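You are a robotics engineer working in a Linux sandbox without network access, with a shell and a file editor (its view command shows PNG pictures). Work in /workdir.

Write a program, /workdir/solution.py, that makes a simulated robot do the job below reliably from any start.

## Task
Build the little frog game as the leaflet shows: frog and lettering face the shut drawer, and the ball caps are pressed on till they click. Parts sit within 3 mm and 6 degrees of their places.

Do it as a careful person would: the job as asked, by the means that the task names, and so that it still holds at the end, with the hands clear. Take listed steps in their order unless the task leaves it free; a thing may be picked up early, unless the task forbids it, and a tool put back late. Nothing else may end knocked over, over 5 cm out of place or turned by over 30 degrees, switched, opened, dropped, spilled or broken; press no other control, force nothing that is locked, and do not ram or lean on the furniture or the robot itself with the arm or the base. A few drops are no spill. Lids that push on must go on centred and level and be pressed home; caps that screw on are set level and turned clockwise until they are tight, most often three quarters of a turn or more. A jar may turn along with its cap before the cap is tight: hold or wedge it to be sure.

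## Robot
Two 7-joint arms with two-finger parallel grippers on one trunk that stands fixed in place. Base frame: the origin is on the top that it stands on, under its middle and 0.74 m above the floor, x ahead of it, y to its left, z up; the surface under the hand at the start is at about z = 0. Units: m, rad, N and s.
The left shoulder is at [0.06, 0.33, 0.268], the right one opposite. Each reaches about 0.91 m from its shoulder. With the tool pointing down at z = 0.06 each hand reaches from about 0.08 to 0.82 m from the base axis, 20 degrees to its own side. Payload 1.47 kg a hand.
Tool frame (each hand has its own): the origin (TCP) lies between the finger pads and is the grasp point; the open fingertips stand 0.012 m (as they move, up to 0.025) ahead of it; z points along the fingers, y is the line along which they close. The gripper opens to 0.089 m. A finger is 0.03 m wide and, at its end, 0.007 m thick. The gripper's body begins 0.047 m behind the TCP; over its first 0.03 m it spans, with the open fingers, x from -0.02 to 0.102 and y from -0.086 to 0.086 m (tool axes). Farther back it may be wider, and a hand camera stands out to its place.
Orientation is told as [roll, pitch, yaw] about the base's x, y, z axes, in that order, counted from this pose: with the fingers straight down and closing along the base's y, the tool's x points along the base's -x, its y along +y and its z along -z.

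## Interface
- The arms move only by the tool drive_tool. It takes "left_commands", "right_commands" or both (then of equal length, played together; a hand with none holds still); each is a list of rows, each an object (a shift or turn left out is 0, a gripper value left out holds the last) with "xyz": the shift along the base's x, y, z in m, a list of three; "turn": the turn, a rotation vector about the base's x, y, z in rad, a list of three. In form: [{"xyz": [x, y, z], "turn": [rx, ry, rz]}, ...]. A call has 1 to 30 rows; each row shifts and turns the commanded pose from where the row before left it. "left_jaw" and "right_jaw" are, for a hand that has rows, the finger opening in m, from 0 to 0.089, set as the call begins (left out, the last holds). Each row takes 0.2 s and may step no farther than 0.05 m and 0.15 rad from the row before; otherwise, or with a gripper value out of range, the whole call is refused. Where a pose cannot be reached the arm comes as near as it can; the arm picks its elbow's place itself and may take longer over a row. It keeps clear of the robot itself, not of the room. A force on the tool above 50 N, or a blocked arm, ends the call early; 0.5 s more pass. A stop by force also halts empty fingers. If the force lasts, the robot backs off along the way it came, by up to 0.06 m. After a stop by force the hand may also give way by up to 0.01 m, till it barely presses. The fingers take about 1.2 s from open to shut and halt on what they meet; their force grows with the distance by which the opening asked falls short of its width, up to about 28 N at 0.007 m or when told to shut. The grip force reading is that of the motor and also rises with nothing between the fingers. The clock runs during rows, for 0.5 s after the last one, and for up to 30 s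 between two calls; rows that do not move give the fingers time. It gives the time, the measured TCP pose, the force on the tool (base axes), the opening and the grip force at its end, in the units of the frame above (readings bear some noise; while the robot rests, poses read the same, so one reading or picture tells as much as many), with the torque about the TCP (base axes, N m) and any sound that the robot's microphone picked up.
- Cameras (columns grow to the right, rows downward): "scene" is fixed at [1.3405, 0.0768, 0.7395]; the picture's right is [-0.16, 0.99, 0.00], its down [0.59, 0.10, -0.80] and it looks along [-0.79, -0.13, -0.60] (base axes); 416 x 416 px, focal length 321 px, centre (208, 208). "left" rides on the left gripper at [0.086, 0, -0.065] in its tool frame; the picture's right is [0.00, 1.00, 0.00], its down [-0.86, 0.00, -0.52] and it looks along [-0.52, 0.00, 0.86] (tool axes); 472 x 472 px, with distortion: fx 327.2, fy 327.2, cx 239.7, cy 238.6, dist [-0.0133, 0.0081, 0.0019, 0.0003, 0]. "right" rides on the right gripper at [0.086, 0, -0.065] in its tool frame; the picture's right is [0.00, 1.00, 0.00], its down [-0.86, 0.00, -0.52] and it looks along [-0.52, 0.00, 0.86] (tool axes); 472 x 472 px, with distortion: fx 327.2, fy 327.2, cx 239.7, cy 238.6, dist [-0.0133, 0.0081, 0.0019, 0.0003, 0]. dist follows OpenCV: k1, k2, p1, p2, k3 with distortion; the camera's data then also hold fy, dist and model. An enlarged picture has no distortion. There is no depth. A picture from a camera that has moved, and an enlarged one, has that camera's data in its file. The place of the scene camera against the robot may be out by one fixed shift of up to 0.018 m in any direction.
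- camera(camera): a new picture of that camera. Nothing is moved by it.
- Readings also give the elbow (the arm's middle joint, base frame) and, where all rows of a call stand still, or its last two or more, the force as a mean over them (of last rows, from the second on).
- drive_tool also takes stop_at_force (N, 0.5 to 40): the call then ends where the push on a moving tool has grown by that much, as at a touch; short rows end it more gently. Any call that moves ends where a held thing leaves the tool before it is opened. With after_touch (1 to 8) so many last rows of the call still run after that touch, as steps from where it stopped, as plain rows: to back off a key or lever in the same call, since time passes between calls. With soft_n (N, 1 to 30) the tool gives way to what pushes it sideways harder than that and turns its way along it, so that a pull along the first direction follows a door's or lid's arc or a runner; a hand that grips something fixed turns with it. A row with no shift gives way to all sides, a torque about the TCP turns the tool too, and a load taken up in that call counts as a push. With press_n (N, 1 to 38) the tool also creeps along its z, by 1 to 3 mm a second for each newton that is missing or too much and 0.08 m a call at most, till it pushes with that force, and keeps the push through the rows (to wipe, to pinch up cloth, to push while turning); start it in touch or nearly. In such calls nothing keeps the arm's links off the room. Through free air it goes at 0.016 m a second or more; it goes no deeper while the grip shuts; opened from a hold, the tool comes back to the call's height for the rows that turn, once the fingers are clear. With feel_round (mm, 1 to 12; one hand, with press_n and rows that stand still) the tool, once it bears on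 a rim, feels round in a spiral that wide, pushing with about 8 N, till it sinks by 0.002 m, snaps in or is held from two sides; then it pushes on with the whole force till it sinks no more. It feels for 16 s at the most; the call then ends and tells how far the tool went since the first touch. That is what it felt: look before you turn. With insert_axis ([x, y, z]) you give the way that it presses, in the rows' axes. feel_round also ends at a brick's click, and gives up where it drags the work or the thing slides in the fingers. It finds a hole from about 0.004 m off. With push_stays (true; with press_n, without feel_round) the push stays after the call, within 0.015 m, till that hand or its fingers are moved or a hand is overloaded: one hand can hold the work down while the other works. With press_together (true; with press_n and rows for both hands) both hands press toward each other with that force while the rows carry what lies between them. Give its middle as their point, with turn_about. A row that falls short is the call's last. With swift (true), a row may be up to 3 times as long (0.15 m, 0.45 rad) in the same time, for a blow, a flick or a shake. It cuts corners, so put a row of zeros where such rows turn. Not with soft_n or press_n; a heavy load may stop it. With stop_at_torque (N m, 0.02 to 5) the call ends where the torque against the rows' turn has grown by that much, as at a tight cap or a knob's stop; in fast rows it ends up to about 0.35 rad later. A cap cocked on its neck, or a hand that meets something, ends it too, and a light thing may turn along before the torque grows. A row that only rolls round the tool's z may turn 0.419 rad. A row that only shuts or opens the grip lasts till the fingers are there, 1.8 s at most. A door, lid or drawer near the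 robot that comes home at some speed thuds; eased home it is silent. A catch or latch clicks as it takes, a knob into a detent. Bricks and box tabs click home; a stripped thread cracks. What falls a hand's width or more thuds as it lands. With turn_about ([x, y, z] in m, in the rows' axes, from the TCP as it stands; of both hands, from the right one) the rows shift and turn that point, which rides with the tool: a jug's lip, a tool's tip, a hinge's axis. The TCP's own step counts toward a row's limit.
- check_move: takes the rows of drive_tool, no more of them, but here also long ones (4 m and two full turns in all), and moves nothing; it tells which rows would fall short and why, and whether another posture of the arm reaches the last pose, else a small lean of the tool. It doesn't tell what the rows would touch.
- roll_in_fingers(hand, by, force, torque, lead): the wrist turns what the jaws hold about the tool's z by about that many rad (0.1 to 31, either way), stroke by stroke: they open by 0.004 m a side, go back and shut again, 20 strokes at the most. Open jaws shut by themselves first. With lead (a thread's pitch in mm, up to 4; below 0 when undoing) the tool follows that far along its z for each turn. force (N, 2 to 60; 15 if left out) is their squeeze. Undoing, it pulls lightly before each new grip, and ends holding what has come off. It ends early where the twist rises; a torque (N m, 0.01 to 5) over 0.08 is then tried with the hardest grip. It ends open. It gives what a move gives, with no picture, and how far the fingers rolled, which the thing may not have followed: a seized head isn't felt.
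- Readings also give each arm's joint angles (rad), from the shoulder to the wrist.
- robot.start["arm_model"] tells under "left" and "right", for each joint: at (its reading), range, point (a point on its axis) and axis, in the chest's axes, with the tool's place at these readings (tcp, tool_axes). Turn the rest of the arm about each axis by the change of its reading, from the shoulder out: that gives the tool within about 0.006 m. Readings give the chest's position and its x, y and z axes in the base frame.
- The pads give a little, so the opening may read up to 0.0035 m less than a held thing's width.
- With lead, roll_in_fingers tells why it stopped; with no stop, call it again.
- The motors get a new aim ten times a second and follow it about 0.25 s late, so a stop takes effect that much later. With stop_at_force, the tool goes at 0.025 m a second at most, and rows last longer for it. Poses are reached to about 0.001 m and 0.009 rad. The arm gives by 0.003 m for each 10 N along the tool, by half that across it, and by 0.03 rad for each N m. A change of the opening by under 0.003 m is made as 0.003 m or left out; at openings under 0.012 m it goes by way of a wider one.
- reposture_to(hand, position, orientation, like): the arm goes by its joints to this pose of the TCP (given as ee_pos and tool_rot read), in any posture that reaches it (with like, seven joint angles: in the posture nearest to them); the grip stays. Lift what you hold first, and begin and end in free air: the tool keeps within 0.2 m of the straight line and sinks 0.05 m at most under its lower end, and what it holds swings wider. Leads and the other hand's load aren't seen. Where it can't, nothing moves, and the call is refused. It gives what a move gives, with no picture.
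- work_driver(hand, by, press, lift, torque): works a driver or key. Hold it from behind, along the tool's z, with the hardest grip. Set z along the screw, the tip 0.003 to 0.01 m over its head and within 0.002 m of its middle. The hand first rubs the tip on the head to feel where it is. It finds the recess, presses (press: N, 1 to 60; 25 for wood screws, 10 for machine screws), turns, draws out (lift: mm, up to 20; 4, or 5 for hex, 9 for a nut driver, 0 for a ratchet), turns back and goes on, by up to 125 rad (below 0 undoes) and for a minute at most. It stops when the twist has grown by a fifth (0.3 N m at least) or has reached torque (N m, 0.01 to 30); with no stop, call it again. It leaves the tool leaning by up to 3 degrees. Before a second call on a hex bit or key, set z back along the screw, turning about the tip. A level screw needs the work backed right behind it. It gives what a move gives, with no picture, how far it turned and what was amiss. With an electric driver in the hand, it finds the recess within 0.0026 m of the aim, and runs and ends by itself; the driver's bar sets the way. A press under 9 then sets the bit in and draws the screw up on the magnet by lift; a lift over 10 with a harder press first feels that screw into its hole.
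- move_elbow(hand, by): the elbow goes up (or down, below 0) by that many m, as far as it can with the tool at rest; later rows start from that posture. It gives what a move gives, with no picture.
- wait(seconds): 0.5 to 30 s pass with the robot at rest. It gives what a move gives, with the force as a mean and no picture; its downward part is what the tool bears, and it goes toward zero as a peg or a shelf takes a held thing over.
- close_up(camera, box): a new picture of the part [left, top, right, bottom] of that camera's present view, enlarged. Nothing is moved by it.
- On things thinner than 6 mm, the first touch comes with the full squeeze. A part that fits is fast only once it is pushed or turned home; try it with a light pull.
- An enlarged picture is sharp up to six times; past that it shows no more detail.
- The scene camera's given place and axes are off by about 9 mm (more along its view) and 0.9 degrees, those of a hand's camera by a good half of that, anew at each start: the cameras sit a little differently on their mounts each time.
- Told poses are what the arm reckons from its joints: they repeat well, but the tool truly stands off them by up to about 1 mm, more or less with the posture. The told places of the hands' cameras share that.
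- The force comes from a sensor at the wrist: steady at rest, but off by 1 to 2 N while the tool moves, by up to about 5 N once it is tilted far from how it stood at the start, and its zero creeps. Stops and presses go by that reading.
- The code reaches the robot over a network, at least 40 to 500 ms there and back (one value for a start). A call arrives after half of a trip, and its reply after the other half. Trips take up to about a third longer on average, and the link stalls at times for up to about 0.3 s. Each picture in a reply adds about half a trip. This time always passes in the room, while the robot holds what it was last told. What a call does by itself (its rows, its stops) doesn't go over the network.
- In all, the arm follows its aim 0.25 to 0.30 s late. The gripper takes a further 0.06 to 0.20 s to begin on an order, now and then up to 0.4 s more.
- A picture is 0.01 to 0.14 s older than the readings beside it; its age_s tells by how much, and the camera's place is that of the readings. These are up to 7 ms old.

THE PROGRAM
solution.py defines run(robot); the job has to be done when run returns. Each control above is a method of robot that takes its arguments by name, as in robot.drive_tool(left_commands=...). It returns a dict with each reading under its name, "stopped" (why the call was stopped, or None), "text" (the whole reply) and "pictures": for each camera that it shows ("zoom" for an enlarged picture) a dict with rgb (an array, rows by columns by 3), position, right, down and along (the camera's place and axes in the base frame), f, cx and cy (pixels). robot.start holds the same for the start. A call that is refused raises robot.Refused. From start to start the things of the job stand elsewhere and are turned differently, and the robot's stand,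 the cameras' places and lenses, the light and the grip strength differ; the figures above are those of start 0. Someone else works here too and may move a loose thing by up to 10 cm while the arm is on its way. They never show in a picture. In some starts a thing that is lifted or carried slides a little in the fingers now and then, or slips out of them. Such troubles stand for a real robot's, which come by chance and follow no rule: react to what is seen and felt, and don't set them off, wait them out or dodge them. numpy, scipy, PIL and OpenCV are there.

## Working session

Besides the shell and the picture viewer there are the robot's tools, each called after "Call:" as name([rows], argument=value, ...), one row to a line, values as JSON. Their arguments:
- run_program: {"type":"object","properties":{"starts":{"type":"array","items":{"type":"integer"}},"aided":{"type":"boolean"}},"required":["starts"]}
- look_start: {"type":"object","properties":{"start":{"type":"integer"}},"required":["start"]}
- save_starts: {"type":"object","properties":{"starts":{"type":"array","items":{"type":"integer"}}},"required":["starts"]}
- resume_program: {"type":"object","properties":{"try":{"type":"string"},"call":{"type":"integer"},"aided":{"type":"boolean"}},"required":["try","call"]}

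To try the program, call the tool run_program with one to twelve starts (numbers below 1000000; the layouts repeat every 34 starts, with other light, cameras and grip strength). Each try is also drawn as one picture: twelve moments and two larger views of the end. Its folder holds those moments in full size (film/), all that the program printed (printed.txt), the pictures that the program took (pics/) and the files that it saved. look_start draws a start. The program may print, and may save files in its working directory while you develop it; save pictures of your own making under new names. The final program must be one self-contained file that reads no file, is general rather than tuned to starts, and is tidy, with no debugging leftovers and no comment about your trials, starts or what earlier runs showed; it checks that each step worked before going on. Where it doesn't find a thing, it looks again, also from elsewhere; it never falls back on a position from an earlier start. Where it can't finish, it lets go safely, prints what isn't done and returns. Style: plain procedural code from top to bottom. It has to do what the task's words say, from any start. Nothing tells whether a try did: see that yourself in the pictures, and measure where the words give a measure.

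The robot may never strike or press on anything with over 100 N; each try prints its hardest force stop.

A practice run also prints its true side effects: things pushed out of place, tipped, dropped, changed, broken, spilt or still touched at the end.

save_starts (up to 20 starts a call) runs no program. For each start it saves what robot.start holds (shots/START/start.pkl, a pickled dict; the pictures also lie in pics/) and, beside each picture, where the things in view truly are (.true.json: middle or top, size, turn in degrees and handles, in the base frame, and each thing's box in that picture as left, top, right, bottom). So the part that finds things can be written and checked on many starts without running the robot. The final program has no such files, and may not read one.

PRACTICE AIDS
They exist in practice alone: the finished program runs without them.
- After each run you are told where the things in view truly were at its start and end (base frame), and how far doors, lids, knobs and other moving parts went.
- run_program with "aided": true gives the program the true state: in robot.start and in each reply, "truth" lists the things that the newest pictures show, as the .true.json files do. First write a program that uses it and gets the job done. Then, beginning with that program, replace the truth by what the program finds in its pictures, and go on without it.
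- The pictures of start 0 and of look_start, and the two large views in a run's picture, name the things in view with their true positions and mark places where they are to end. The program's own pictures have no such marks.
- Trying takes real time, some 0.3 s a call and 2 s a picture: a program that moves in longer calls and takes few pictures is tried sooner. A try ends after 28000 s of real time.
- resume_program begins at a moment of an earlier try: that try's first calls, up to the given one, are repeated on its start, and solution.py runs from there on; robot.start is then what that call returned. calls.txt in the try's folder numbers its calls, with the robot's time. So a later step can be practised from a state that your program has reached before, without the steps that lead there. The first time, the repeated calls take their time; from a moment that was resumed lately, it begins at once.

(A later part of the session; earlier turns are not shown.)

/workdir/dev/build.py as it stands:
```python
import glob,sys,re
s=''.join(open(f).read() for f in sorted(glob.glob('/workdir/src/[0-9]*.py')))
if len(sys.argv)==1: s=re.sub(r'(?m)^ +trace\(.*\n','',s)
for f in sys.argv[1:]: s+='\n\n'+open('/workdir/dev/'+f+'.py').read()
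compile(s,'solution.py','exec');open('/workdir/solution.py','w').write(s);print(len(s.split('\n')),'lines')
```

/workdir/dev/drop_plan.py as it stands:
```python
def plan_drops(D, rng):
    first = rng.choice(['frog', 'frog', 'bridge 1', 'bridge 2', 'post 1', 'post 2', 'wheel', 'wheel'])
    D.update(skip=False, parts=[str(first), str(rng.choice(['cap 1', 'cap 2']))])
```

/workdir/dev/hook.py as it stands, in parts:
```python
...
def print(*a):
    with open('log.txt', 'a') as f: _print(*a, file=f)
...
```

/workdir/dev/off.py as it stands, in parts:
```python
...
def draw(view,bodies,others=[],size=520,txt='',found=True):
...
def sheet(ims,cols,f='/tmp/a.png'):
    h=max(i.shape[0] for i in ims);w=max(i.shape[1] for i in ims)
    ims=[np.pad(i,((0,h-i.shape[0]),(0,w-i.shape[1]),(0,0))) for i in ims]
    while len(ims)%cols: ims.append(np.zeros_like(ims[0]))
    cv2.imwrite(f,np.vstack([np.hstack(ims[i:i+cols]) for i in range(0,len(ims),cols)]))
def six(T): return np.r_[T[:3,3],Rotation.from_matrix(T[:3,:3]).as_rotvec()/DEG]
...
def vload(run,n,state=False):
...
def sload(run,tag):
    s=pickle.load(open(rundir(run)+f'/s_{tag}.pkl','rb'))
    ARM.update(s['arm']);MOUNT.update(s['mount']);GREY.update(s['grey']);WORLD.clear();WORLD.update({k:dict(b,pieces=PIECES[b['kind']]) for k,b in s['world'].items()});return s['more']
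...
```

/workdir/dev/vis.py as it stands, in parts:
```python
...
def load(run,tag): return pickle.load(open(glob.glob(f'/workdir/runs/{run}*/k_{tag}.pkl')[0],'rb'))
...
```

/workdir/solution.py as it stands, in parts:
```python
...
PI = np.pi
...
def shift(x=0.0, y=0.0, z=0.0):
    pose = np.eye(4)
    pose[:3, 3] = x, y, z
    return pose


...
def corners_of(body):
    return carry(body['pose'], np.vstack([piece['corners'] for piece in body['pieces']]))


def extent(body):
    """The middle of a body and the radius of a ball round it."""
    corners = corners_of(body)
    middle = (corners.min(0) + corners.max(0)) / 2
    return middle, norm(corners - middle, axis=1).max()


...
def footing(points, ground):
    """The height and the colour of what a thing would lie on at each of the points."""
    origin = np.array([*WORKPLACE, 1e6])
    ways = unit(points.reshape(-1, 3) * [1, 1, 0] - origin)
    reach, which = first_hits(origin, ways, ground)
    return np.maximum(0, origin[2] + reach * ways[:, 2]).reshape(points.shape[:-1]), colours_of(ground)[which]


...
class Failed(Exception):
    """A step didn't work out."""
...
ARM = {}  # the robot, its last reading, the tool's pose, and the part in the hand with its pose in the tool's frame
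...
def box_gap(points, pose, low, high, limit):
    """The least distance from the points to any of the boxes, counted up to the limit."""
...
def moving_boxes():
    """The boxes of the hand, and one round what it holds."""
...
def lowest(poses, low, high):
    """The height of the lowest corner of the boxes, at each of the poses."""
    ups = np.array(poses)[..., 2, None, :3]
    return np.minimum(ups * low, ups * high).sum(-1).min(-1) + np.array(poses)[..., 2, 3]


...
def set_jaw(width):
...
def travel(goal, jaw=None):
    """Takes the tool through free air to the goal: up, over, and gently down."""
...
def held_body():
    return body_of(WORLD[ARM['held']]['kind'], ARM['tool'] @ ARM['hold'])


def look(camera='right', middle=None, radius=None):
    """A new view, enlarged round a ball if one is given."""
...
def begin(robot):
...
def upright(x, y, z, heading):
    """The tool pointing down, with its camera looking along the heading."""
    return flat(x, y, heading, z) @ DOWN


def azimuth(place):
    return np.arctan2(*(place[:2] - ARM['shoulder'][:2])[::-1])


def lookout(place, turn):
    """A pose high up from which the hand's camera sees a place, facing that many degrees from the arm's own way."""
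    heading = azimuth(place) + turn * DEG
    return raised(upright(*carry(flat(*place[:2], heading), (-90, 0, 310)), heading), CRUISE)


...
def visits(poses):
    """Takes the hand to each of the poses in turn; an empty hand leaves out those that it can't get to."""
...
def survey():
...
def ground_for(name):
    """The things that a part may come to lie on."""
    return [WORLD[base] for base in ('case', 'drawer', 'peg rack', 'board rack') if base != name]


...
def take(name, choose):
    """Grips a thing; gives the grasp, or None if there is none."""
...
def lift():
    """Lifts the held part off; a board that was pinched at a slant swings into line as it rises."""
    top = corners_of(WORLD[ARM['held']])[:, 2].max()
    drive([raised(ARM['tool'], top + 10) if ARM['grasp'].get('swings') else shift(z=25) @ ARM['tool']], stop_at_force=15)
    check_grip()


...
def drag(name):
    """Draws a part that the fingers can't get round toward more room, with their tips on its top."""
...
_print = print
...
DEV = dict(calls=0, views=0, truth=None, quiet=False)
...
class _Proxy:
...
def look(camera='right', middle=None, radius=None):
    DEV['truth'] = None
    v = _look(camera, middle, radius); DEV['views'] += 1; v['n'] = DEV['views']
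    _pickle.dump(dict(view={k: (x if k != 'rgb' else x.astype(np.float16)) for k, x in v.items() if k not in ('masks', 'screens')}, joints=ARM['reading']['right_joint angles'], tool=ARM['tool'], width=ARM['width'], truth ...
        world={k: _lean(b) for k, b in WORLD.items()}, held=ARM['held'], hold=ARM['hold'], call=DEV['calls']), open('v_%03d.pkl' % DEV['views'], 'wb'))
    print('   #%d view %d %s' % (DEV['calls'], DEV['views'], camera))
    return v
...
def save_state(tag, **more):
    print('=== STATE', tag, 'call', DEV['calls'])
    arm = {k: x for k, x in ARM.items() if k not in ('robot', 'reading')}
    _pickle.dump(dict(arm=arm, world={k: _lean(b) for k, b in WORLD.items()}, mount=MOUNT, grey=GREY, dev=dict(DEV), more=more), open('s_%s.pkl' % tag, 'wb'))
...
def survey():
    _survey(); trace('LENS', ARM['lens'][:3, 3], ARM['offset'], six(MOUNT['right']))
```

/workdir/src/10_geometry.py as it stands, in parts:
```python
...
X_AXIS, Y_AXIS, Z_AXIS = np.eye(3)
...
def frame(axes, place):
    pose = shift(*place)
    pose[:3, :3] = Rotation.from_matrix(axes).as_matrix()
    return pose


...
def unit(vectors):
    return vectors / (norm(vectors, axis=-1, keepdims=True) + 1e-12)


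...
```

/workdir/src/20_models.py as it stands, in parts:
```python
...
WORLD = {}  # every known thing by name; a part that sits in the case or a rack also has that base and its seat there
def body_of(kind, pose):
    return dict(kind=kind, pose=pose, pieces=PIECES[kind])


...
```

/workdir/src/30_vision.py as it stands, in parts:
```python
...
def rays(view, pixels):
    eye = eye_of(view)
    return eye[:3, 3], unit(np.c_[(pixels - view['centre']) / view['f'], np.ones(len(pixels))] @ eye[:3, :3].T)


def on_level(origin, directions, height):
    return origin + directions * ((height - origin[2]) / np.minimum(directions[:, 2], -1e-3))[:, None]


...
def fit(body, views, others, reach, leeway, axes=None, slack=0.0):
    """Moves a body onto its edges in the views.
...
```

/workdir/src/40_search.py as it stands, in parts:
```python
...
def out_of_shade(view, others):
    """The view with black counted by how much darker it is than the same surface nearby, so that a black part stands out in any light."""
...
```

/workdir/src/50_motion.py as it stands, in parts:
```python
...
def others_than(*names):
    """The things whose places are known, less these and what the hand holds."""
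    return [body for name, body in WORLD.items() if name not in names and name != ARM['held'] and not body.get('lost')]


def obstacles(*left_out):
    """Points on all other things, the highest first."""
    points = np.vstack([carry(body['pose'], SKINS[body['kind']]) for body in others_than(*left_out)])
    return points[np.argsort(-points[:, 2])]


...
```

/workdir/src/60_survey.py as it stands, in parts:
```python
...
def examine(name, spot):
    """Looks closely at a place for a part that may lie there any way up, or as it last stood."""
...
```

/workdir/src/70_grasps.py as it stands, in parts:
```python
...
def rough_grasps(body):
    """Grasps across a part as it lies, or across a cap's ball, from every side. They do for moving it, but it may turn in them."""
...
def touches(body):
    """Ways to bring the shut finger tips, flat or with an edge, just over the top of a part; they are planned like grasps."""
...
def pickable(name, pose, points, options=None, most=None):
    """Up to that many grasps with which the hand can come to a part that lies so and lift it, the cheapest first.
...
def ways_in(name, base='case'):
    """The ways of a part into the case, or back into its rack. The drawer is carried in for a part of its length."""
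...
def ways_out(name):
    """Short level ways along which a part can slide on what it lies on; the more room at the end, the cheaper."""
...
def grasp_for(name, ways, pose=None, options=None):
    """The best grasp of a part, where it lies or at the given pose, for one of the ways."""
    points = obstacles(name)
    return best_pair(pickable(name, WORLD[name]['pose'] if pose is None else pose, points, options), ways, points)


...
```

View /tmp/a.png

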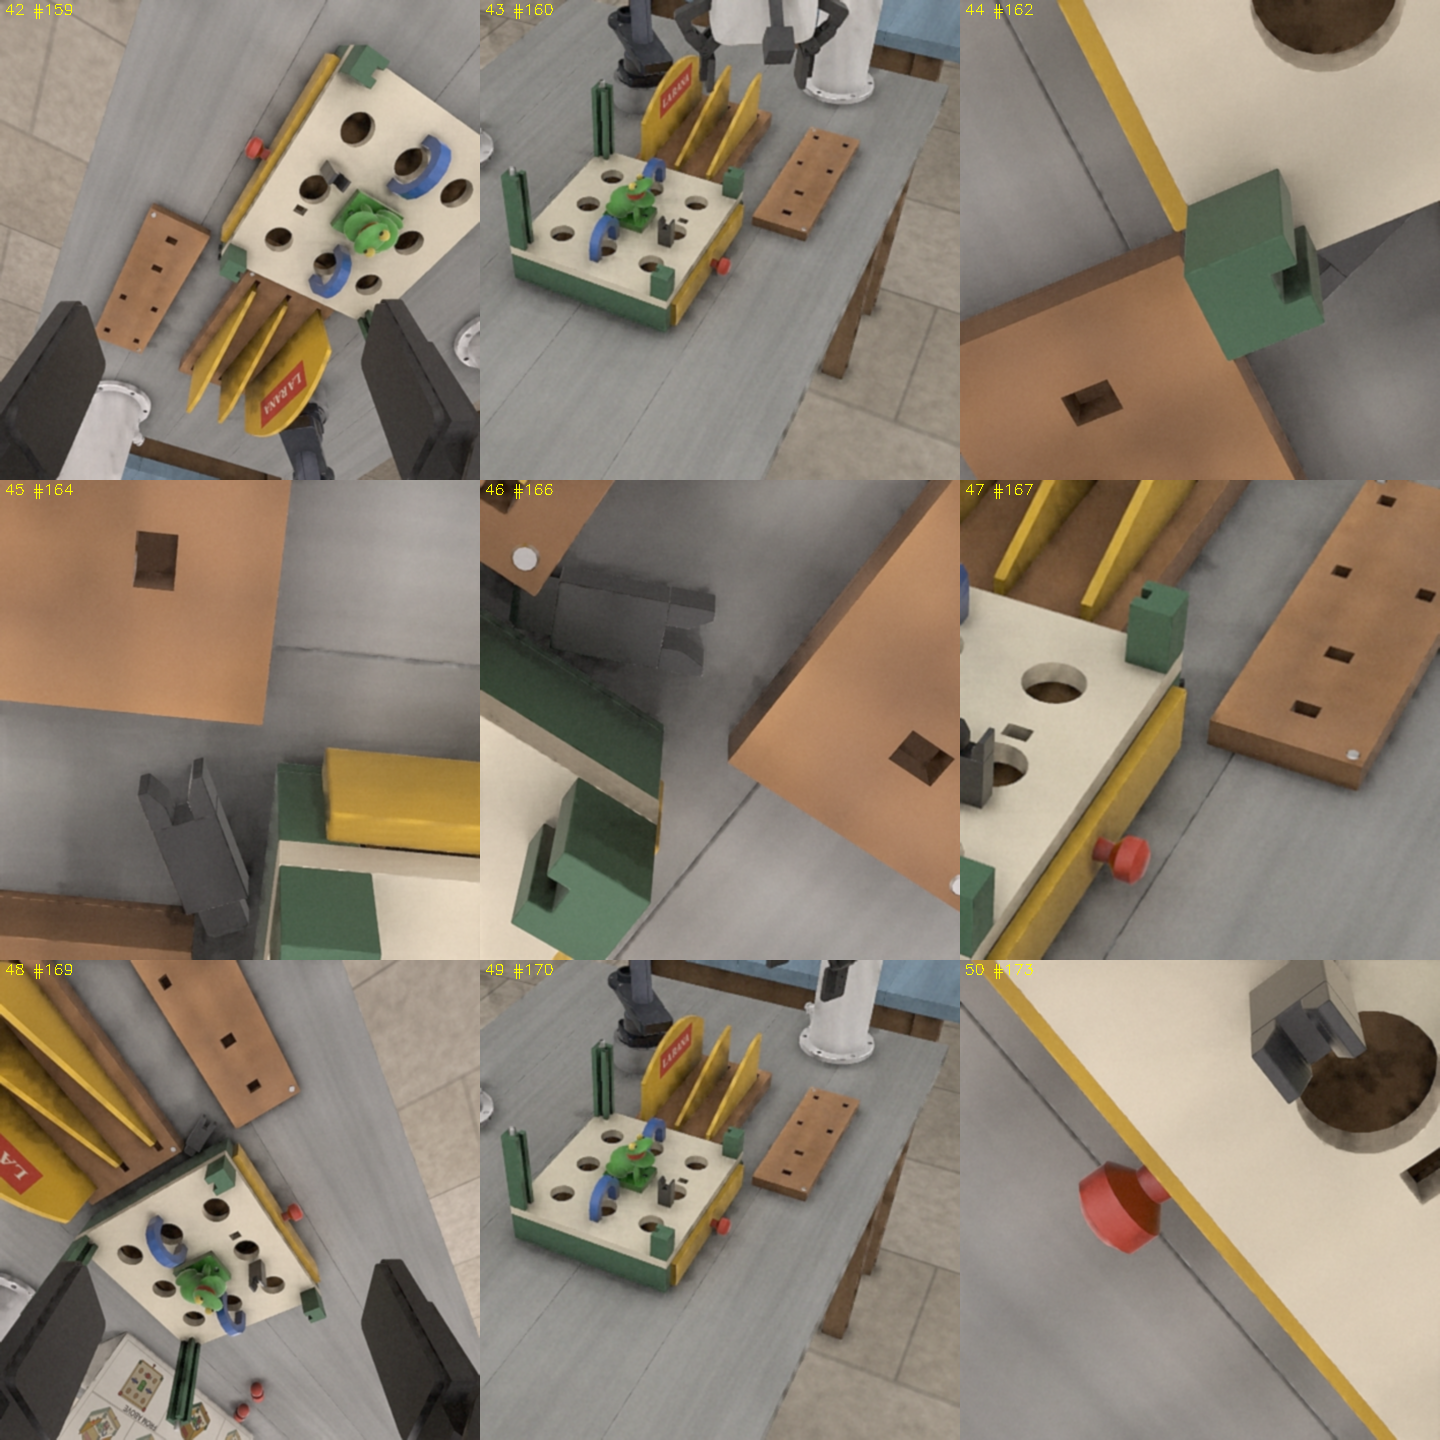

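```bash
cd /workdir; export OMP_NUM_THREADS=1 OPENBLAS_NUM_THREADS=1; cat src/30_vision.py; cat > /tmp/e.py <<'E'
exec(open('/workdir/dev/off.py').read())
trace=lambda *a:None
sload('47.450','again157')
vs=[vload('47.450',n) for n in (44,45,46,47)]
close_views=lambda m,r:vs
t=time.time();b=examine('post 2',np.array([355.,40,6]));print(b['merit'],b['score'],b['overlap'],six(b['pose']),time.time()-t)
oth=others_than('post 2');ims=[]
for v in vs[:3]: ims.append(draw(v,[b],oth,size=480))
for v in vs[:3]:
    m=out_of_shade(v,oth)['masks']['black'];ims.append(cv2.resize(np.dstack([np.clip(m*200,0,255).astype(np.uint8)]*3),(480,480)))
sheet(ims,3)
E
python /tmp/e.py
```

```text
# ---------------------------------------------------------------- seeing

MOUNT = {'right': np.eye(4), 'scene': np.eye(4)}  # where each camera truly is, seen from its told place
GREY = {}  # how a plain grey looks in each camera


def told_eye(picture):
    axes = np.array([picture['right'], picture['down'], picture['along']]).T
    return frame(axes, 1000 * np.asarray(picture['position']))


def table_grey(picture):
    """The commonest colour of the table's top ahead of the robot, as logarithms."""
    seen = carry(inv(told_eye(picture)), level_grid((450, -200, 0), 300, 8).reshape(-1, 3))
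    pixels = ([picture['cx'], picture['cy']] + picture['f'] * seen[:, :2] / seen[:, 2:]).astype(int)
    pixels = pixels[(seen[:, 2] > 0) & (pixels.min(1) >= 0) & (pixels.max(1) < len(picture['rgb']))]
    logs = np.log(picture['rgb'][pixels[:, 1], pixels[:, 0]] + 4.0)
    tint = logs - logs.mean(1, keepdims=True)
    near = np.ones(len(logs), bool)
    for _ in range(5):
        distance = norm(tint - np.median(tint[near], 0), axis=1)
        near = distance < max(0.1, np.quantile(distance, 0.2))
    return np.median(tint[near], 0) + np.median(logs[near])


def colour_masks(logs):
    """For each colour of the models, how much each pixel looks like it, from 0 to 1."""
    warm, lemon, light = logs[..., 0] - logs[..., 1], logs[..., 1] - logs[..., 2], logs.max(2)
    masks = dict(red=ramp(warm - 0.6 * np.maximum(lemon, 0), 0.27, 0.5),
                 yellow=ramp(lemon - abs(warm - 0.2), 0.42, 0.66),
                 frog=ramp(np.minimum(-1.4 * warm, lemon), 0.26, 0.44),
                 blue=ramp(-lemon, 0.25, 0.45))
    plain = 1 - np.max(list(masks.values()), 0)
    masks['wood'] = plain * ramp(np.minimum(warm, lemon), 0.07, 0.19)
    masks['green'] = plain * ramp(np.minimum(-warm, lemon + 0.15), 0.08, 0.2)
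    plain = plain - masks['wood'] - masks['green']
    masks['hole'] = ramp(-light, -0.55, 0.55)
    masks['cream'] = plain * ramp(light, -0.3, 0.5)
    masks['grey'] = (1 - masks['green']) * np.minimum(1, plain + masks['wood'] * 0.5)
    masks['black'] = masks['grey'] * ramp(-light, 0.15, 0.75)
    return {colour: mask.astype(np.float32) for colour, mask in masks.items()}


def view_of(picture, camera, screens):
    """A picture made ready for matching; the screens are the hand, the arm and the load as they stood."""
    rgb = cv2.GaussianBlur(picture['rgb'].astype(np.float32), (0, 0), 0.8)
    return dict(camera=camera, told=told_eye(picture), f=picture['f'], screens=screens, rgb=rgb, size=len(rgb),
                centre=np.array([picture['cx'], picture['cy']]) - 0.5,
                masks=colour_masks(np.log(rgb + 4) - GREY[camera]))


def eye_of(view):
    return view['told'] @ MOUNT[view['camera']]


def project(view, points, eye=None):
    seen = carry(inv(eye_of(view) if eye is None else eye), points)
    return view['centre'] + view['f'] * seen[..., :2] / np.maximum(seen[..., 2:], 1)


def rays(view, pixels):
    eye = eye_of(view)
    return eye[:3, 3], unit(np.c_[(pixels - view['centre']) / view['f'], np.ones(len(pixels))] @ eye[:3, :3].T)


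def on_level(origin, directions, height):
    return origin + directions * ((height - origin[2]) / np.minimum(directions[:, 2], -1e-3))[:, None]


def first_hits(origin, directions, bodies):
    """For each ray, how far it goes and the number of the piece that it meets (-1 for none)."""
    reach, which = np.full(len(directions), np.inf), np.full(len(directions), -1)
    number = 0
    for body in bodies:
        start, ways = carry(inv(body['pose']), origin), directions @ body['pose'][:3, :3]
        for piece in body['pieces']:
            offset = piece['middle'] - start
            near = np.flatnonzero(offset @ offset - np.maximum(ways @ offset, 0) ** 2 < piece['radius'] ** 2)
            if len(near):
                slopes = ways[near] @ piece['planes'][:, :3].T + 1e-12
                steps = -(piece['planes'][:, :3] @ start + piece['planes'][:, 3]) / slopes
                enter = np.where(slopes < 0, steps, -np.inf).max(1)
                hit = (enter > 0) & (enter < np.where(slopes > 0, steps, np.inf).min(1)) & (enter < reach[near])
                reach[near[hit]], which[near[hit]] = enter[hit], number
            number += 1
    return reach, which


def colours_of(bodies):
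    return np.array([piece['colour'] for body in bodies for piece in body['pieces']] + [''])


def rim_of(view, body, piece, spacing):
    """Points on the outline of one piece as the camera sees it, with their outward normals in the picture."""
    pixels = project(view, carry(body['pose'], piece['corners']))
    ring = cv2.convexHull(pixels.astype(np.float32), returnPoints=False)[:, 0]
    ring = np.r_[ring, ring[0]]
    sides = np.diff(pixels[ring], axis=0)
    lengths = norm(sides, axis=1)
    marks = np.r_[0, np.cumsum(np.maximum(lengths / spacing, np.clip(lengths / 3 - 1, 1e-9, 3)).clip(0, 100))]
    places = np.linspace(0, marks[-1], max(8, int(marks[-1])), endpoint=False) + marks[-1] / 997
    side = np.minimum(np.searchsorted(marks, places) - 1, len(sides) - 1)
    share = ((places - marks[side]) / np.diff(marks)[side])[:, None]
    points = piece['corners'][ring[side]] * (1 - share) + piece['corners'][ring[side + 1]] * share
    return points, unit(sides[side, ::-1] * [1, -1])


def outline(view, body, others):
    """The points of a body that the view should show as a change of colour."""
    span = np.ptp(project(view, corners_of(body)), axis=0).max()
    spacing = np.clip(span / 45, 1.5, 9)
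    eye = eye_of(view)
    parts = [(number, *rim_of(view, body, piece, spacing)) for number, piece in enumerate(body['pieces'])
             if piece['colour'] in view['masks'] and carry(inv(eye) @ body['pose'], piece['corners'])[:, 2].min() > 5]
    if not parts:
        return np.zeros((0, 3)), np.zeros((0, 2)), np.zeros(0, str)
    numbers = np.concatenate([np.full(len(points), number) for number, points, _ in parts])
    points, normals = (np.vstack([part[k] for part in parts]) for k in (1, 2))
    places = carry(body['pose'], points)
    pixels = project(view, places)
    bodies = [body] + view['screens'] + others
    colours = colours_of(bodies)
    inner = first_hits(*rays(view, pixels - 1.5 * normals), bodies)[1]
    reach, outer = first_hits(*rays(view, pixels + 2.5 * normals), bodies)
    own, beside = colours[numbers], colours[outer]
    good = (inner == numbers) & (beside != own) & (pixels.min(1) > 4) & (pixels.max(1) < view['size'] - 5)
    good &= (reach > norm(places - eye[:3, 3], axis=1) - 12) | ((outer < len(body['pieces'])) & (outer >= 0))
    good &= ~((own == 'black') & np.isin(beside, ('hand', 'hole', 'green')))
    wall = ((project(view, places - 12 * Z_AXIS) - pixels) * normals).sum(1)
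    good &= (own != 'hole') | (wall > 0) | (wall < -14)
    return points[good], normals[good], own[good]


def sample(image, pixels):
    pixels = pixels.astype(np.float32)
    return cv2.remap(image, pixels[..., 0], pixels[..., 1], cv2.INTER_LINEAR, borderMode=cv2.BORDER_REPLICATE)


def match_edges(view, body, others, reach):
    """Looks across the outline, up to reach mm to each side, for the edges that belong to it."""
    points, normals, colours = outline(view, body, others)
    if len(points) == 0:
        return None
    places = carry(body['pose'], points)
    pixels = project(view, places)
    grain = carry(inv(eye_of(view)), places)[:, 2] / view['f']
    half = int(np.clip(reach / np.median(grain), 2, 150)) + 3
    steps = np.arange(-half, half + 1.0)
    line = pixels[:, None] + steps[:, None] * normals[:, None]
    rgb, mask = sample(view['rgb'], line), np.zeros(line.shape[:2])
    for colour in set(colours):
        mask[colours == colour] = sample(view['masks'][colour], line[colours == colour])
    slope = norm(rgb[:, 2:] - rgb[:, :-2], axis=2)[:, 1:-1]
    fall = np.maximum(mask[:, :-4] - mask[:, 4:], 0)
    merit = np.sqrt(slope) * fall * (1 - 0.5 * abs(steps[2:-2]) / half)
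    rows, best = np.arange(len(points)), merit[:, 1:-1].argmax(1) + 1
    found = fall[rows, best] > 0.15
    best = np.clip(best + np.array([slope[rows, best + k] for k in (-1, 0, 1)]).argmax(0) - 1, 1, slope.shape[1] - 2)
    before, peak, after = (slope[rows, best + k] for k in (-1, 0, 1))
    offset = steps[2:-2][best] + np.clip(0.5 * (before - after) / np.minimum(before - 2 * peak + after, -1e-6), -1, 1)
    return dict(view=view, points=points[found], normals=normals[found], grain=grain[found], total=len(points),
                pixels=(pixels + offset[:, None] * normals)[found])


def misses(match, pose, eye=None):
    """How far, in mm, each found edge lies outside the outline of a body at this pose."""
    pixels = project(match['view'], carry(pose, match['points']), eye)
    return ((match['pixels'] - pixels) * match['normals']).sum(1) * match['grain']


def robust_step(errors, slopes, scales, priors, values):
    """Least squares that plays down outliers, with every unknown drawn toward zero by its prior."""
    for widen in (4, 2, 1, 1, 1):
        weights = 1 / (1 + ((errors + slopes @ values) / (scales * widen)) ** 2) ** 2 / scales ** 2
        values = np.linalg.solve(slopes.T @ (slopes * weights[:, None]) + np.diag(1 / np.square(priors)),
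                                 -slopes.T @ (errors * weights))
    return values


def fit(body, views, others, reach, leeway, axes=None, slack=0.0):
    """Moves a body onto its edges in the views.

    leeway tells how freely it may shift along and turn about each of the axes (those of the base if none
    are given), and slack how far each view as a whole may be off. The result carries the share of the
    outline that was found in place, as its score.
    """
    body = dict(body, score=0.0, matches=[])
    pivot = frame(np.eye(3) if axes is None else axes[:3, :3], extent(body)[0])
    start, six = inv(pivot) @ body['pose'], np.zeros(6)
    nudges = np.array([0.1] * 3 + [0.001] * 3)
    for band in np.geomspace(reach, 0.8, 3 + int(np.log2(reach))):
        matches = [match_edges(view, body, others, band) for view in views]
        matches = [match for match in matches if match and len(match['points']) > 5]
        if not matches:
            return dict(body, matches=[])
        errors, slopes, scales = [], [], []
        for k, match in enumerate(matches):
            error = misses(match, body['pose'])
            slope = np.zeros((len(error), 6 + 3 * len(matches)))
            for i, nudge in enumerate(np.diag(nudges)):
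                slope[:, i] = (misses(match, pivot @ twist(six + nudge) @ start) - error) / nudges[i]
            slope[:, 6 + 3 * k:9 + 3 * k] = np.c_[match['normals'], match['grain']]
            errors.append(error - slope[:, :6] @ six)
            slopes.append(slope)
            scales.append(np.maximum(match['grain'] * 1.2, band / 3))
        priors = np.r_[leeway, [slack + 1e-3, slack + 1e-3, 0.5] * len(matches)]
        errors, slopes, scales = np.concatenate(errors), np.vstack(slopes), np.concatenate(scales)
        now = np.r_[six, np.zeros(3 * len(matches))]
        values = robust_step(errors, slopes, scales, priors, now)
        six = values[:6]
        body['pose'] = pivot @ twist(six) @ start
    close = abs(errors + slopes @ values) < np.maximum(2 * scales, 0.6)
    return dict(body, matches=matches, score=close.sum() / (sum(match['total'] for match in matches) + 5))


def best_fit(body, views, others, trials, axes=None, slack=0.0):
    """Fits with each (reach, leeway) in turn; a later, freer fit counts only where it is clearly better."""
    fits = [fit(body, views, others, reach, leeway, axes, slack) for reach, leeway in trials]
    return fits[np.argmax([found['score'] - 0.075 * rank for rank, found in enumerate(fits)])]
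0.48302953720938224 0.36879432624113473 0.6525839 [345.98  23.1    6.63  78.09 -38.81 -35.76] 2.7596023082733154
```

View /tmp/a.png

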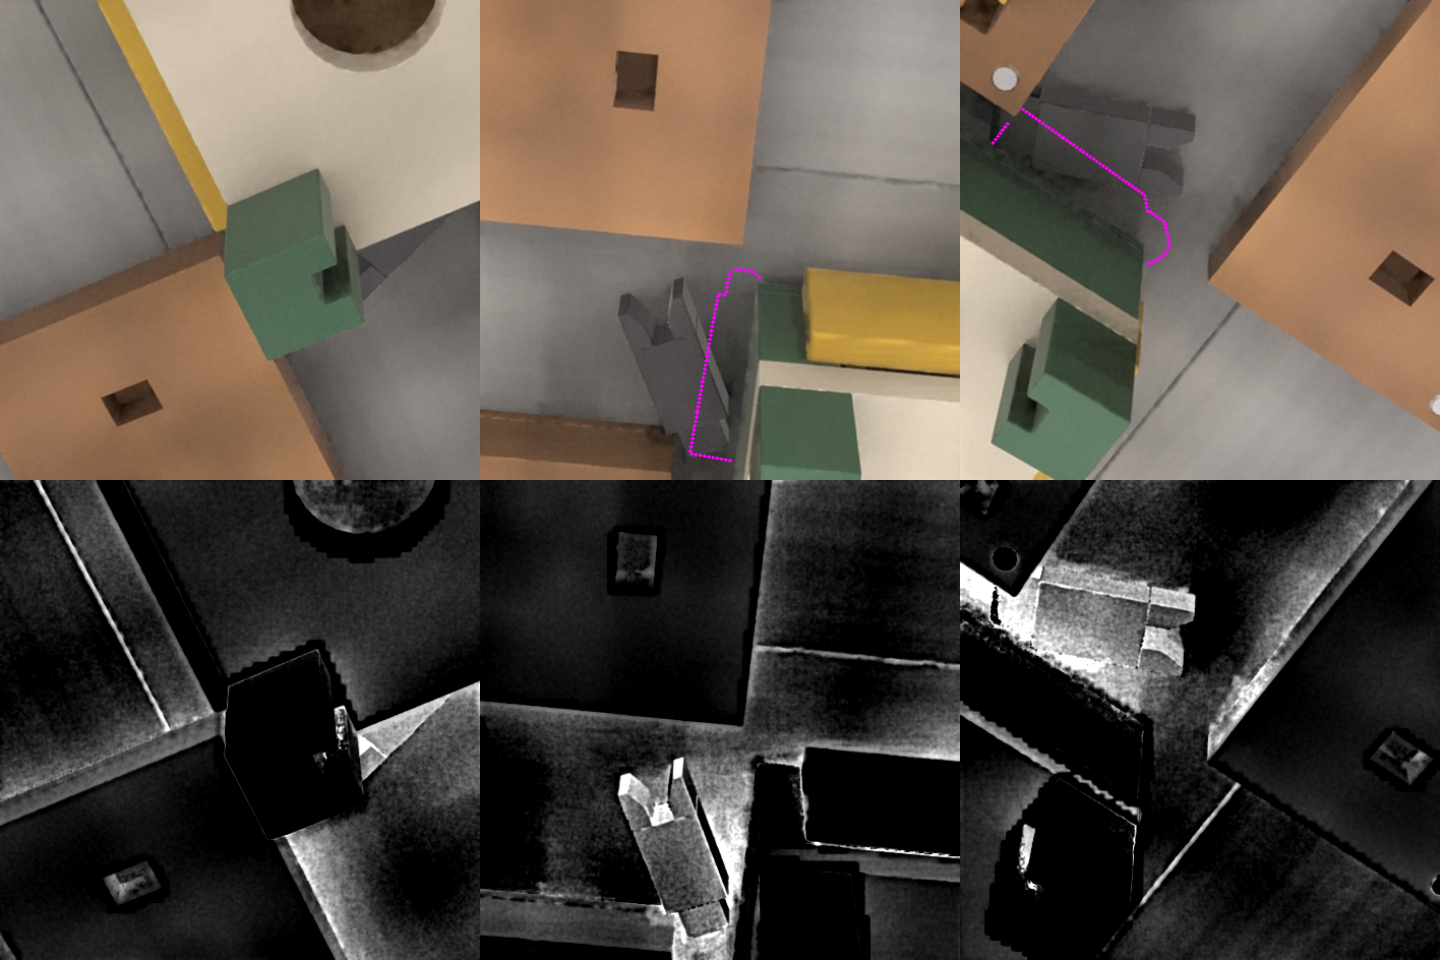

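```bash
cd /workdir; export OMP_NUM_THREADS=1 OPENBLAS_NUM_THREADS=1; sed -n 1,200p src/20_models.py | grep -n -i -A8 "'post'" | head -60; cat > /tmp/e.py <<'E'
exec(open('/workdir/dev/off.py').read())
trace=lambda *a:None
sload('47.450','again157')
vs=[vload('47.450',n) for n in (44,45,46,47)]
oth=others_than('post 2')
v=vs[1];k=v['size']/480
a,b=on_level(*rays(v,np.array([[700-480,440],[650-480,290]])*k),12);print(a,b,v['size'],v['f'])
z=unit((b-a)*[1,1,0]);P=frame(np.c_[Z_AXIS,np.cross(z,Z_AXIS),z],b*[1,1,0]-40*z+[0,0,6])
ws=[out_of_shade(v,oth) for v in vs[:3]]
f=fit(body_of('post',P),ws,oth,4,(8,8,8,.3,.3,.3),slack=.3);print(f['score'],six(f['pose']),[m['total'] for m in f['matches']])
ims=[draw(w,[f],oth,size=480) for w in ws]
for v in vs[:3]:
    L=np.log(v['rgb'].mean(2)+4);g=lambda s:np.dstack([cv2.Sobel(cv2.GaussianBlur(L,(0,0),s),-1,*d)/8 for d in((1,0),(0,1))])
    e=norm(g(.7)-g(4),axis=2);ims.append(cv2.resize(np.dstack([np.clip(e*15000,0,255).astype(np.uint8)]*3),(480,480)))
sheet(ims,3)
WORLD['post 2'].update(pose=f['pose'],base=None,lost=False)
print('grasp',grasp_for('post 2',ways_in('post 2')) is not None,len(pickable('post 2',f['pose'],obstacles('post 2'))),len(pickable('post 2',f['pose'],obstacles('post 2'),rough_grasps(WORLD['post 2']),40)))
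ch=pickable('post 2',f['pose'],obstacles('post 2'),touches(WORLD['post 2']),300);print(len(ch),len(ways_out('post 2')))
E
python /tmp/e.py
```

```text
130:          'post': post_pieces(), 'wheel': wheel_pieces(), 'cap': cap_pieces(), 'back': back_pieces(), 'side': side_pieces()}
131-PIECES['peg rack'] = [box('wood', (-125, 125), (-40, 40), (0, 16.5))] + sockets(16.5, [(x, 0, 4.6, 6.6) for x in (-95, -45)])
132-PIECES['peg rack'] += sockets(16.5, [(x, s * 23.5, 4.6, 4.2) for x in (25, 100) for s in SIDES])
133-PIECES['board rack'] = [box('wood', (-120, 120), (-70, 70), (0, 22))] + sockets(22, [(0, y, 104.5, 3.6) for y in (-50, 0, 50)])
134-PIECES['leaflet'] = [solid('paper', [(x, y, z) for x in (-230, 230) for y, z in ((0, 0), (268 * LEAN, 268), (197, 0))])]
135-PIECES['robot'] = [box('steel', (-120, 85), (-33, 33), (0, 112)), lathe('steel', [(20, 0), (20, 500)])]
136-PIECES['robot'] += [lathe('steel', [(68, 0), (68, height)], shift(60, y)) for y, height in ((-330, 330), (330, 580))]
137-
138:SLOTS = {'peg rack': [('post', flat(x, 0, 0, 16)) for x in (-95, -45)] + [('bridge', flat(x, 0, PI / 2, 16)) for x in (25, 100)],
139-         'board rack': [('back', shift(0, 50, 4))] + [('side', shift(0, y, 4)) for y in (0, -50)]}
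140-PARTS = ['drawer', 'frog', 'bridge 1', 'bridge 2', 'post 1', 'post 2', 'wheel', 'back', 'side 1', 'side 2', 'cap 1', 'cap 2']
141-BOARDS = ('back', 'side')
142-WORLD = {}  # every known thing by name; a part that sits in the case or a rack also has that base and its seat there
143-
144-
145-def body_of(kind, pose):
146-    return dict(kind=kind, pose=pose, pieces=PIECES[kind])
[314.39   0.62  12.  ] [333.63  44.13  12.  ] 472 1539.8
0.6326530612244898 [316.07   2.72   5.41 -84.93 -58.9  -83.53] [32, 135, 122]
grasp False 0 0
7 36
```

View /tmp/a.png

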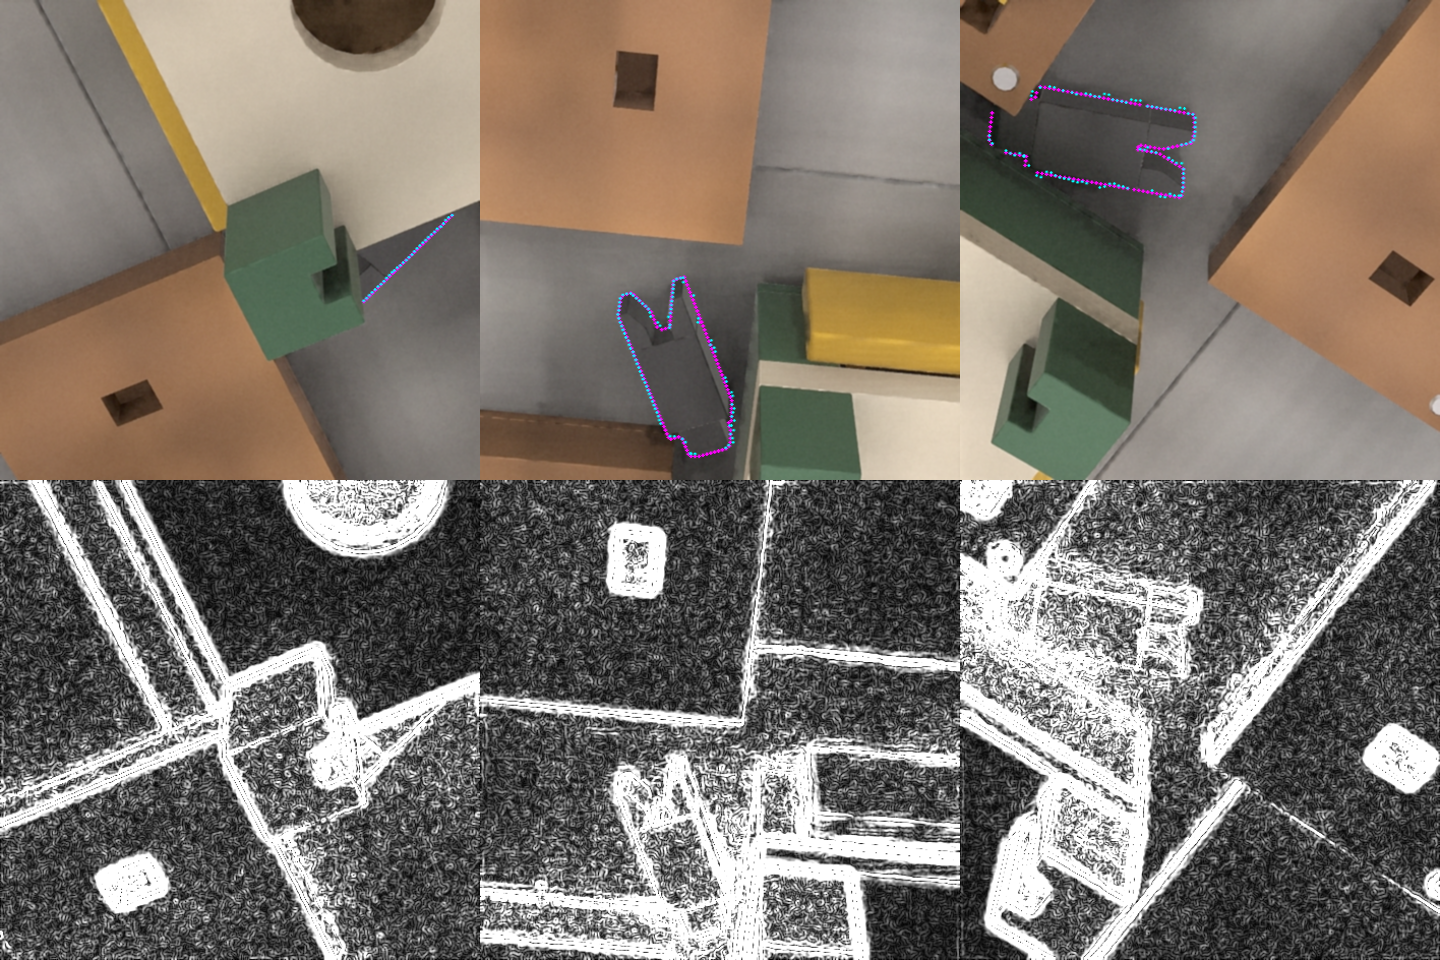

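```bash
cd /workdir; cat dev/drop.py dev/full.py; ls runs | tr '\n' ' '; grep -l "AGAIN post" runs/*/log.txt; python - <<'E'
import json
print(json.load(open('/workdir/shots/0/pics/000_scene.true.json'))['things'][5])
E
```

```text
# practice only: lets parts fall early on their way, to try the recovery
DROP = dict(parts=[], skip=False, done=set(), rng=None)
exec(open('/workdir/dev/drop_plan.py').read())
_travel, _fit_part2, _begin = travel, fit_part, begin
def begin(robot):
    _begin(robot); seed = int(abs(robot.start['right_ee_pos'][0]) * 1e6 + robot.start['pictures']['scene']['rgb'].sum()) % 100000
    DROP['rng'] = np.random.default_rng(seed); plan_drops(DROP, DROP['rng']); trace('DROPS', DROP['parts'])
def tell(name):
    seen = []
    for cam in ('scene', 'right'):
        look(cam); seen += [str((np.array(t['centre']) * 1000).round()) + ' yaw %s tilt %s' % (t['yaw'], t.get('tilt')) for t in DEV['truth'] or [] if _KIND[t['name']] == WORLD[name]['kind']]
    trace('TRUTH', name, sorted(set(seen)))
def travel(goal, jaw=None):
    name = ARM['held']
    if name in DROP['parts'] and name not in DROP['done'] and DROP.get('step') == name:
        DROP['done'].add(name); over, down = free_route(goal); poses = thinned(over + down); k = DROP['rng'].integers(1, max(2, len(poses) // 2 + 1))
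        if drive(poses[:k]): raise Failed('stopped before the drop')
        w = min(89, ARM['width'] + 12) / 1000; trace('DROP', name, k, len(poses), ARM['tool'][:3, 3])
        drive([shift(z=1) @ ARM['tool']], right_jaw=w); stay(5); tell(name)
        raise Failed('DROPPED')
    _travel(goal, jaw)
def fit_part(name):
    DROP['step'] = name
    _fit_part2(name)
_fit_part, _run, _find_again, _examine = fit_part, run, find_again, examine
def fit_part(name):
    save_state(name.replace(' ', ''))
    try: _fit_part(name)
    except (Failed, GivenUp) as e:
        trace('GAVE UP', name, e, truth(WORLD[name]['kind'])); _print('gave up', name); raise
def run(robot):
    try: _run(_Proxy(robot))
    except Exception: print(_tb.format_exc()); _print('EXC', _tb.format_exc()[-200:])
    print('=== END')
def find_again(name):
    trace('AGAIN', name); save_state('again%d' % DEV['calls']); old = WORLD[name]['pose']; _find_again(name); trace('AGAIN found', name, six(WORLD[name]['pose']), 'moved', WORLD[name]['pose'][:2, 3] - old[:2, 3])
def examine(name, spot):
    b = _examine(name, spot); trace('AGAIN examined', spot, b['merit'], b['score']); return b
_survey = survey
def survey():
    _survey(); trace('LENS', ARM['lens'][:3, 3], ARM['offset'], six(MOUNT['right']))
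004_start0 005_start0 006_start0 007_start0 008_start0 009_start0 010_start0 011_start0 012_start0 013_start15 014_start15 015_start15 016_start15 017_start15 018_start0 019_start1 019_start10 019_start11 019_start2 019_start3 019_start5 019_start7 019_start8 020_start0 021_start0 022_start0 023_start0 024_start0 025_start11 025_start8 026_start8 027_start0 027_start1 027_start10 027_start11 027_start12 027_start2 027_start3 027_start4 027_start5 027_start6 027_start7 027_start9 028_start0 029_start0 030_start9 031_start9 032_start11 033_start3 033_start7 034_start13 034_start14 034_start16 034_start17 034_start18 034_start19 034_start20 034_start21 035_start13 036_start56 036_start57 036_start58 036_start59 036_start60 036_start61 036_start62 036_start63 036_start64 036_start65 036_start66 036_start67 037_start100 037_start101 038_start200 038_start201 038_start202 038_start203 038_start204 038_start205 038_start206 038_start207 038_start208 038_start209 038_start210 038_start211 039_start204 040_start200 041_start206 042_start300 042_start301 042_start302 042_start303 042_start304 042_start305 042_start306 042_start307 042_start308 042_start309 042_start310 042_start311 043_start400 043_start401 043_start402 043_start403 043_start404 043_start405 043_start406 043_start407 043_start408 043_start409 043_start410 043_start411 044_start412 044_start413 044_start414 044_start415 044_start416 044_start417 044_start418 044_start419 044_start420 044_start421 044_start422 044_start423 045_start423 045_start424 045_start425 045_start426 045_start427 045_start428 045_start429 045_start430 045_start431 045_start432 045_start433 045_start434 046_start425 046_start435 046_start436 046_start437 046_start438 046_start439 046_start440 046_start441 046_start442 046_start443 046_start444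 046_start445 047_start440 047_start446 047_start447 047_start448 047_start449 047_start450 047_start451 047_start452 047_start453 047_start454 047_start455 047_start456 runs/027_start5/log.txt
runs/036_start61/log.txt
runs/045_start434/log.txt
runs/047_start450/log.txt
{'name': 'mill post', 'centre': [0.368, 0.163, 0.03], 'size': [0.012, 0.018, 0.05], 'yaw': 135.0, 'tilt': 0, 'foot_top_z': [0.005, 0.055], 'box': [268, 202, 275, 214]}
```

```bash
cd /workdir; cat > dev/posts.py <<'E'
# practice only (aided): lets the posts fall on their way again and again, and saves close views of them with the truth
def true_post(name):
    others = [extent(b)[0] for k, b in WORLD.items() if b['kind'] == 'post' and k != name]
    for t in DEV['truth'] or []:
        c = 1000 * np.array(t['centre'])
        if t['name'] == 'mill post' and all(norm(c - o) > 9 for o in others): return c, t['yaw'], t.get('tilt')
def one_drop(name, rng):
    pts = obstacles(name); body = WORLD[name]
    def choose():
        ch = pickable(name, WORLD[name]['pose'], pts, None, 30) or pickable(name, WORLD[name]['pose'], pts, rough_grasps(WORLD[name]), 30)
        return ch[0] if ch else None
    for k in range(3):
        if take(name, choose): break
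        drag(name)
    else: raise Failed('no grasp')
    lift()
    a, b = WORLD['peg rack']['pose'][:2, 3], WORLD['case']['pose'][:2, 3]
    xy = a + (b - a) * rng.uniform(0.3, 0.9) + rng.normal(0, 25, 2)
    goal = upright(*xy, 0, azimuth(xy) + PI + rng.uniform(-1, 1)); boxes = moving_boxes()
    for h in range(50, 260, 20):
        g = shift(z=h - lowest(goal, *boxes)) @ goal
        if box_gap(pts, g, *boxes, 30) > 27: break
    travel(g); set_jaw(ARM['width'] + 14); near = held_body()['pose'][:3, 3] * [1, 1, 0]; ARM['held'] = None; body['lost'] = True
    t = None; wide = []
    for _ in visits([lookout(near, turn) for turn in (120, 240, 40)]):
        look(); wide.append(DEV['views']); t = t or true_post(name)
    if not t: raise Failed('not in view')
    spot = np.r_[t[0][:2] + rng.uniform(-10, 10, 2), 6]; spot[2] += footing(spot, ground_for(name))[0]
    n = DEV['views']; save_state('post%d' % n, name=name, spot=spot, truth=t, first=n + 1, wide=wide)
    f = examine(name, spot); c = corners_of(f); err = norm((c.min(0) + c.max(0)) / 2 - t[0])
    trace('SAMPLE', n, DEV['views'], t, f['merit'], f['score'], err)
    body['pose'] = shift(*t[0]) @ shift(z=-15) if err > 4 else f['pose']
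    body.update(lost=False, base=None)
    if err > 4: raise Failed('misfit')
def run(robot):
    try:
        begin(_Proxy(robot)); survey(); rng = np.random.default_rng(int(robot.start['pictures']['scene']['rgb'].sum()))
        for name in ('post 1', 'post 2'):
            try:
                for k in range(4):
                    if DEV['calls'] < 330: one_drop(name, rng)
            except Failed as e:
                trace('TROUBLE', e)
                if ARM['held']: set_jaw(40); ARM['held'] = None
    except Exception: print(_tb.format_exc()); _print('EXC', _tb.format_exc()[-200:])
E
python dev/build.py hook full posts
```

```text
2426 lines
```

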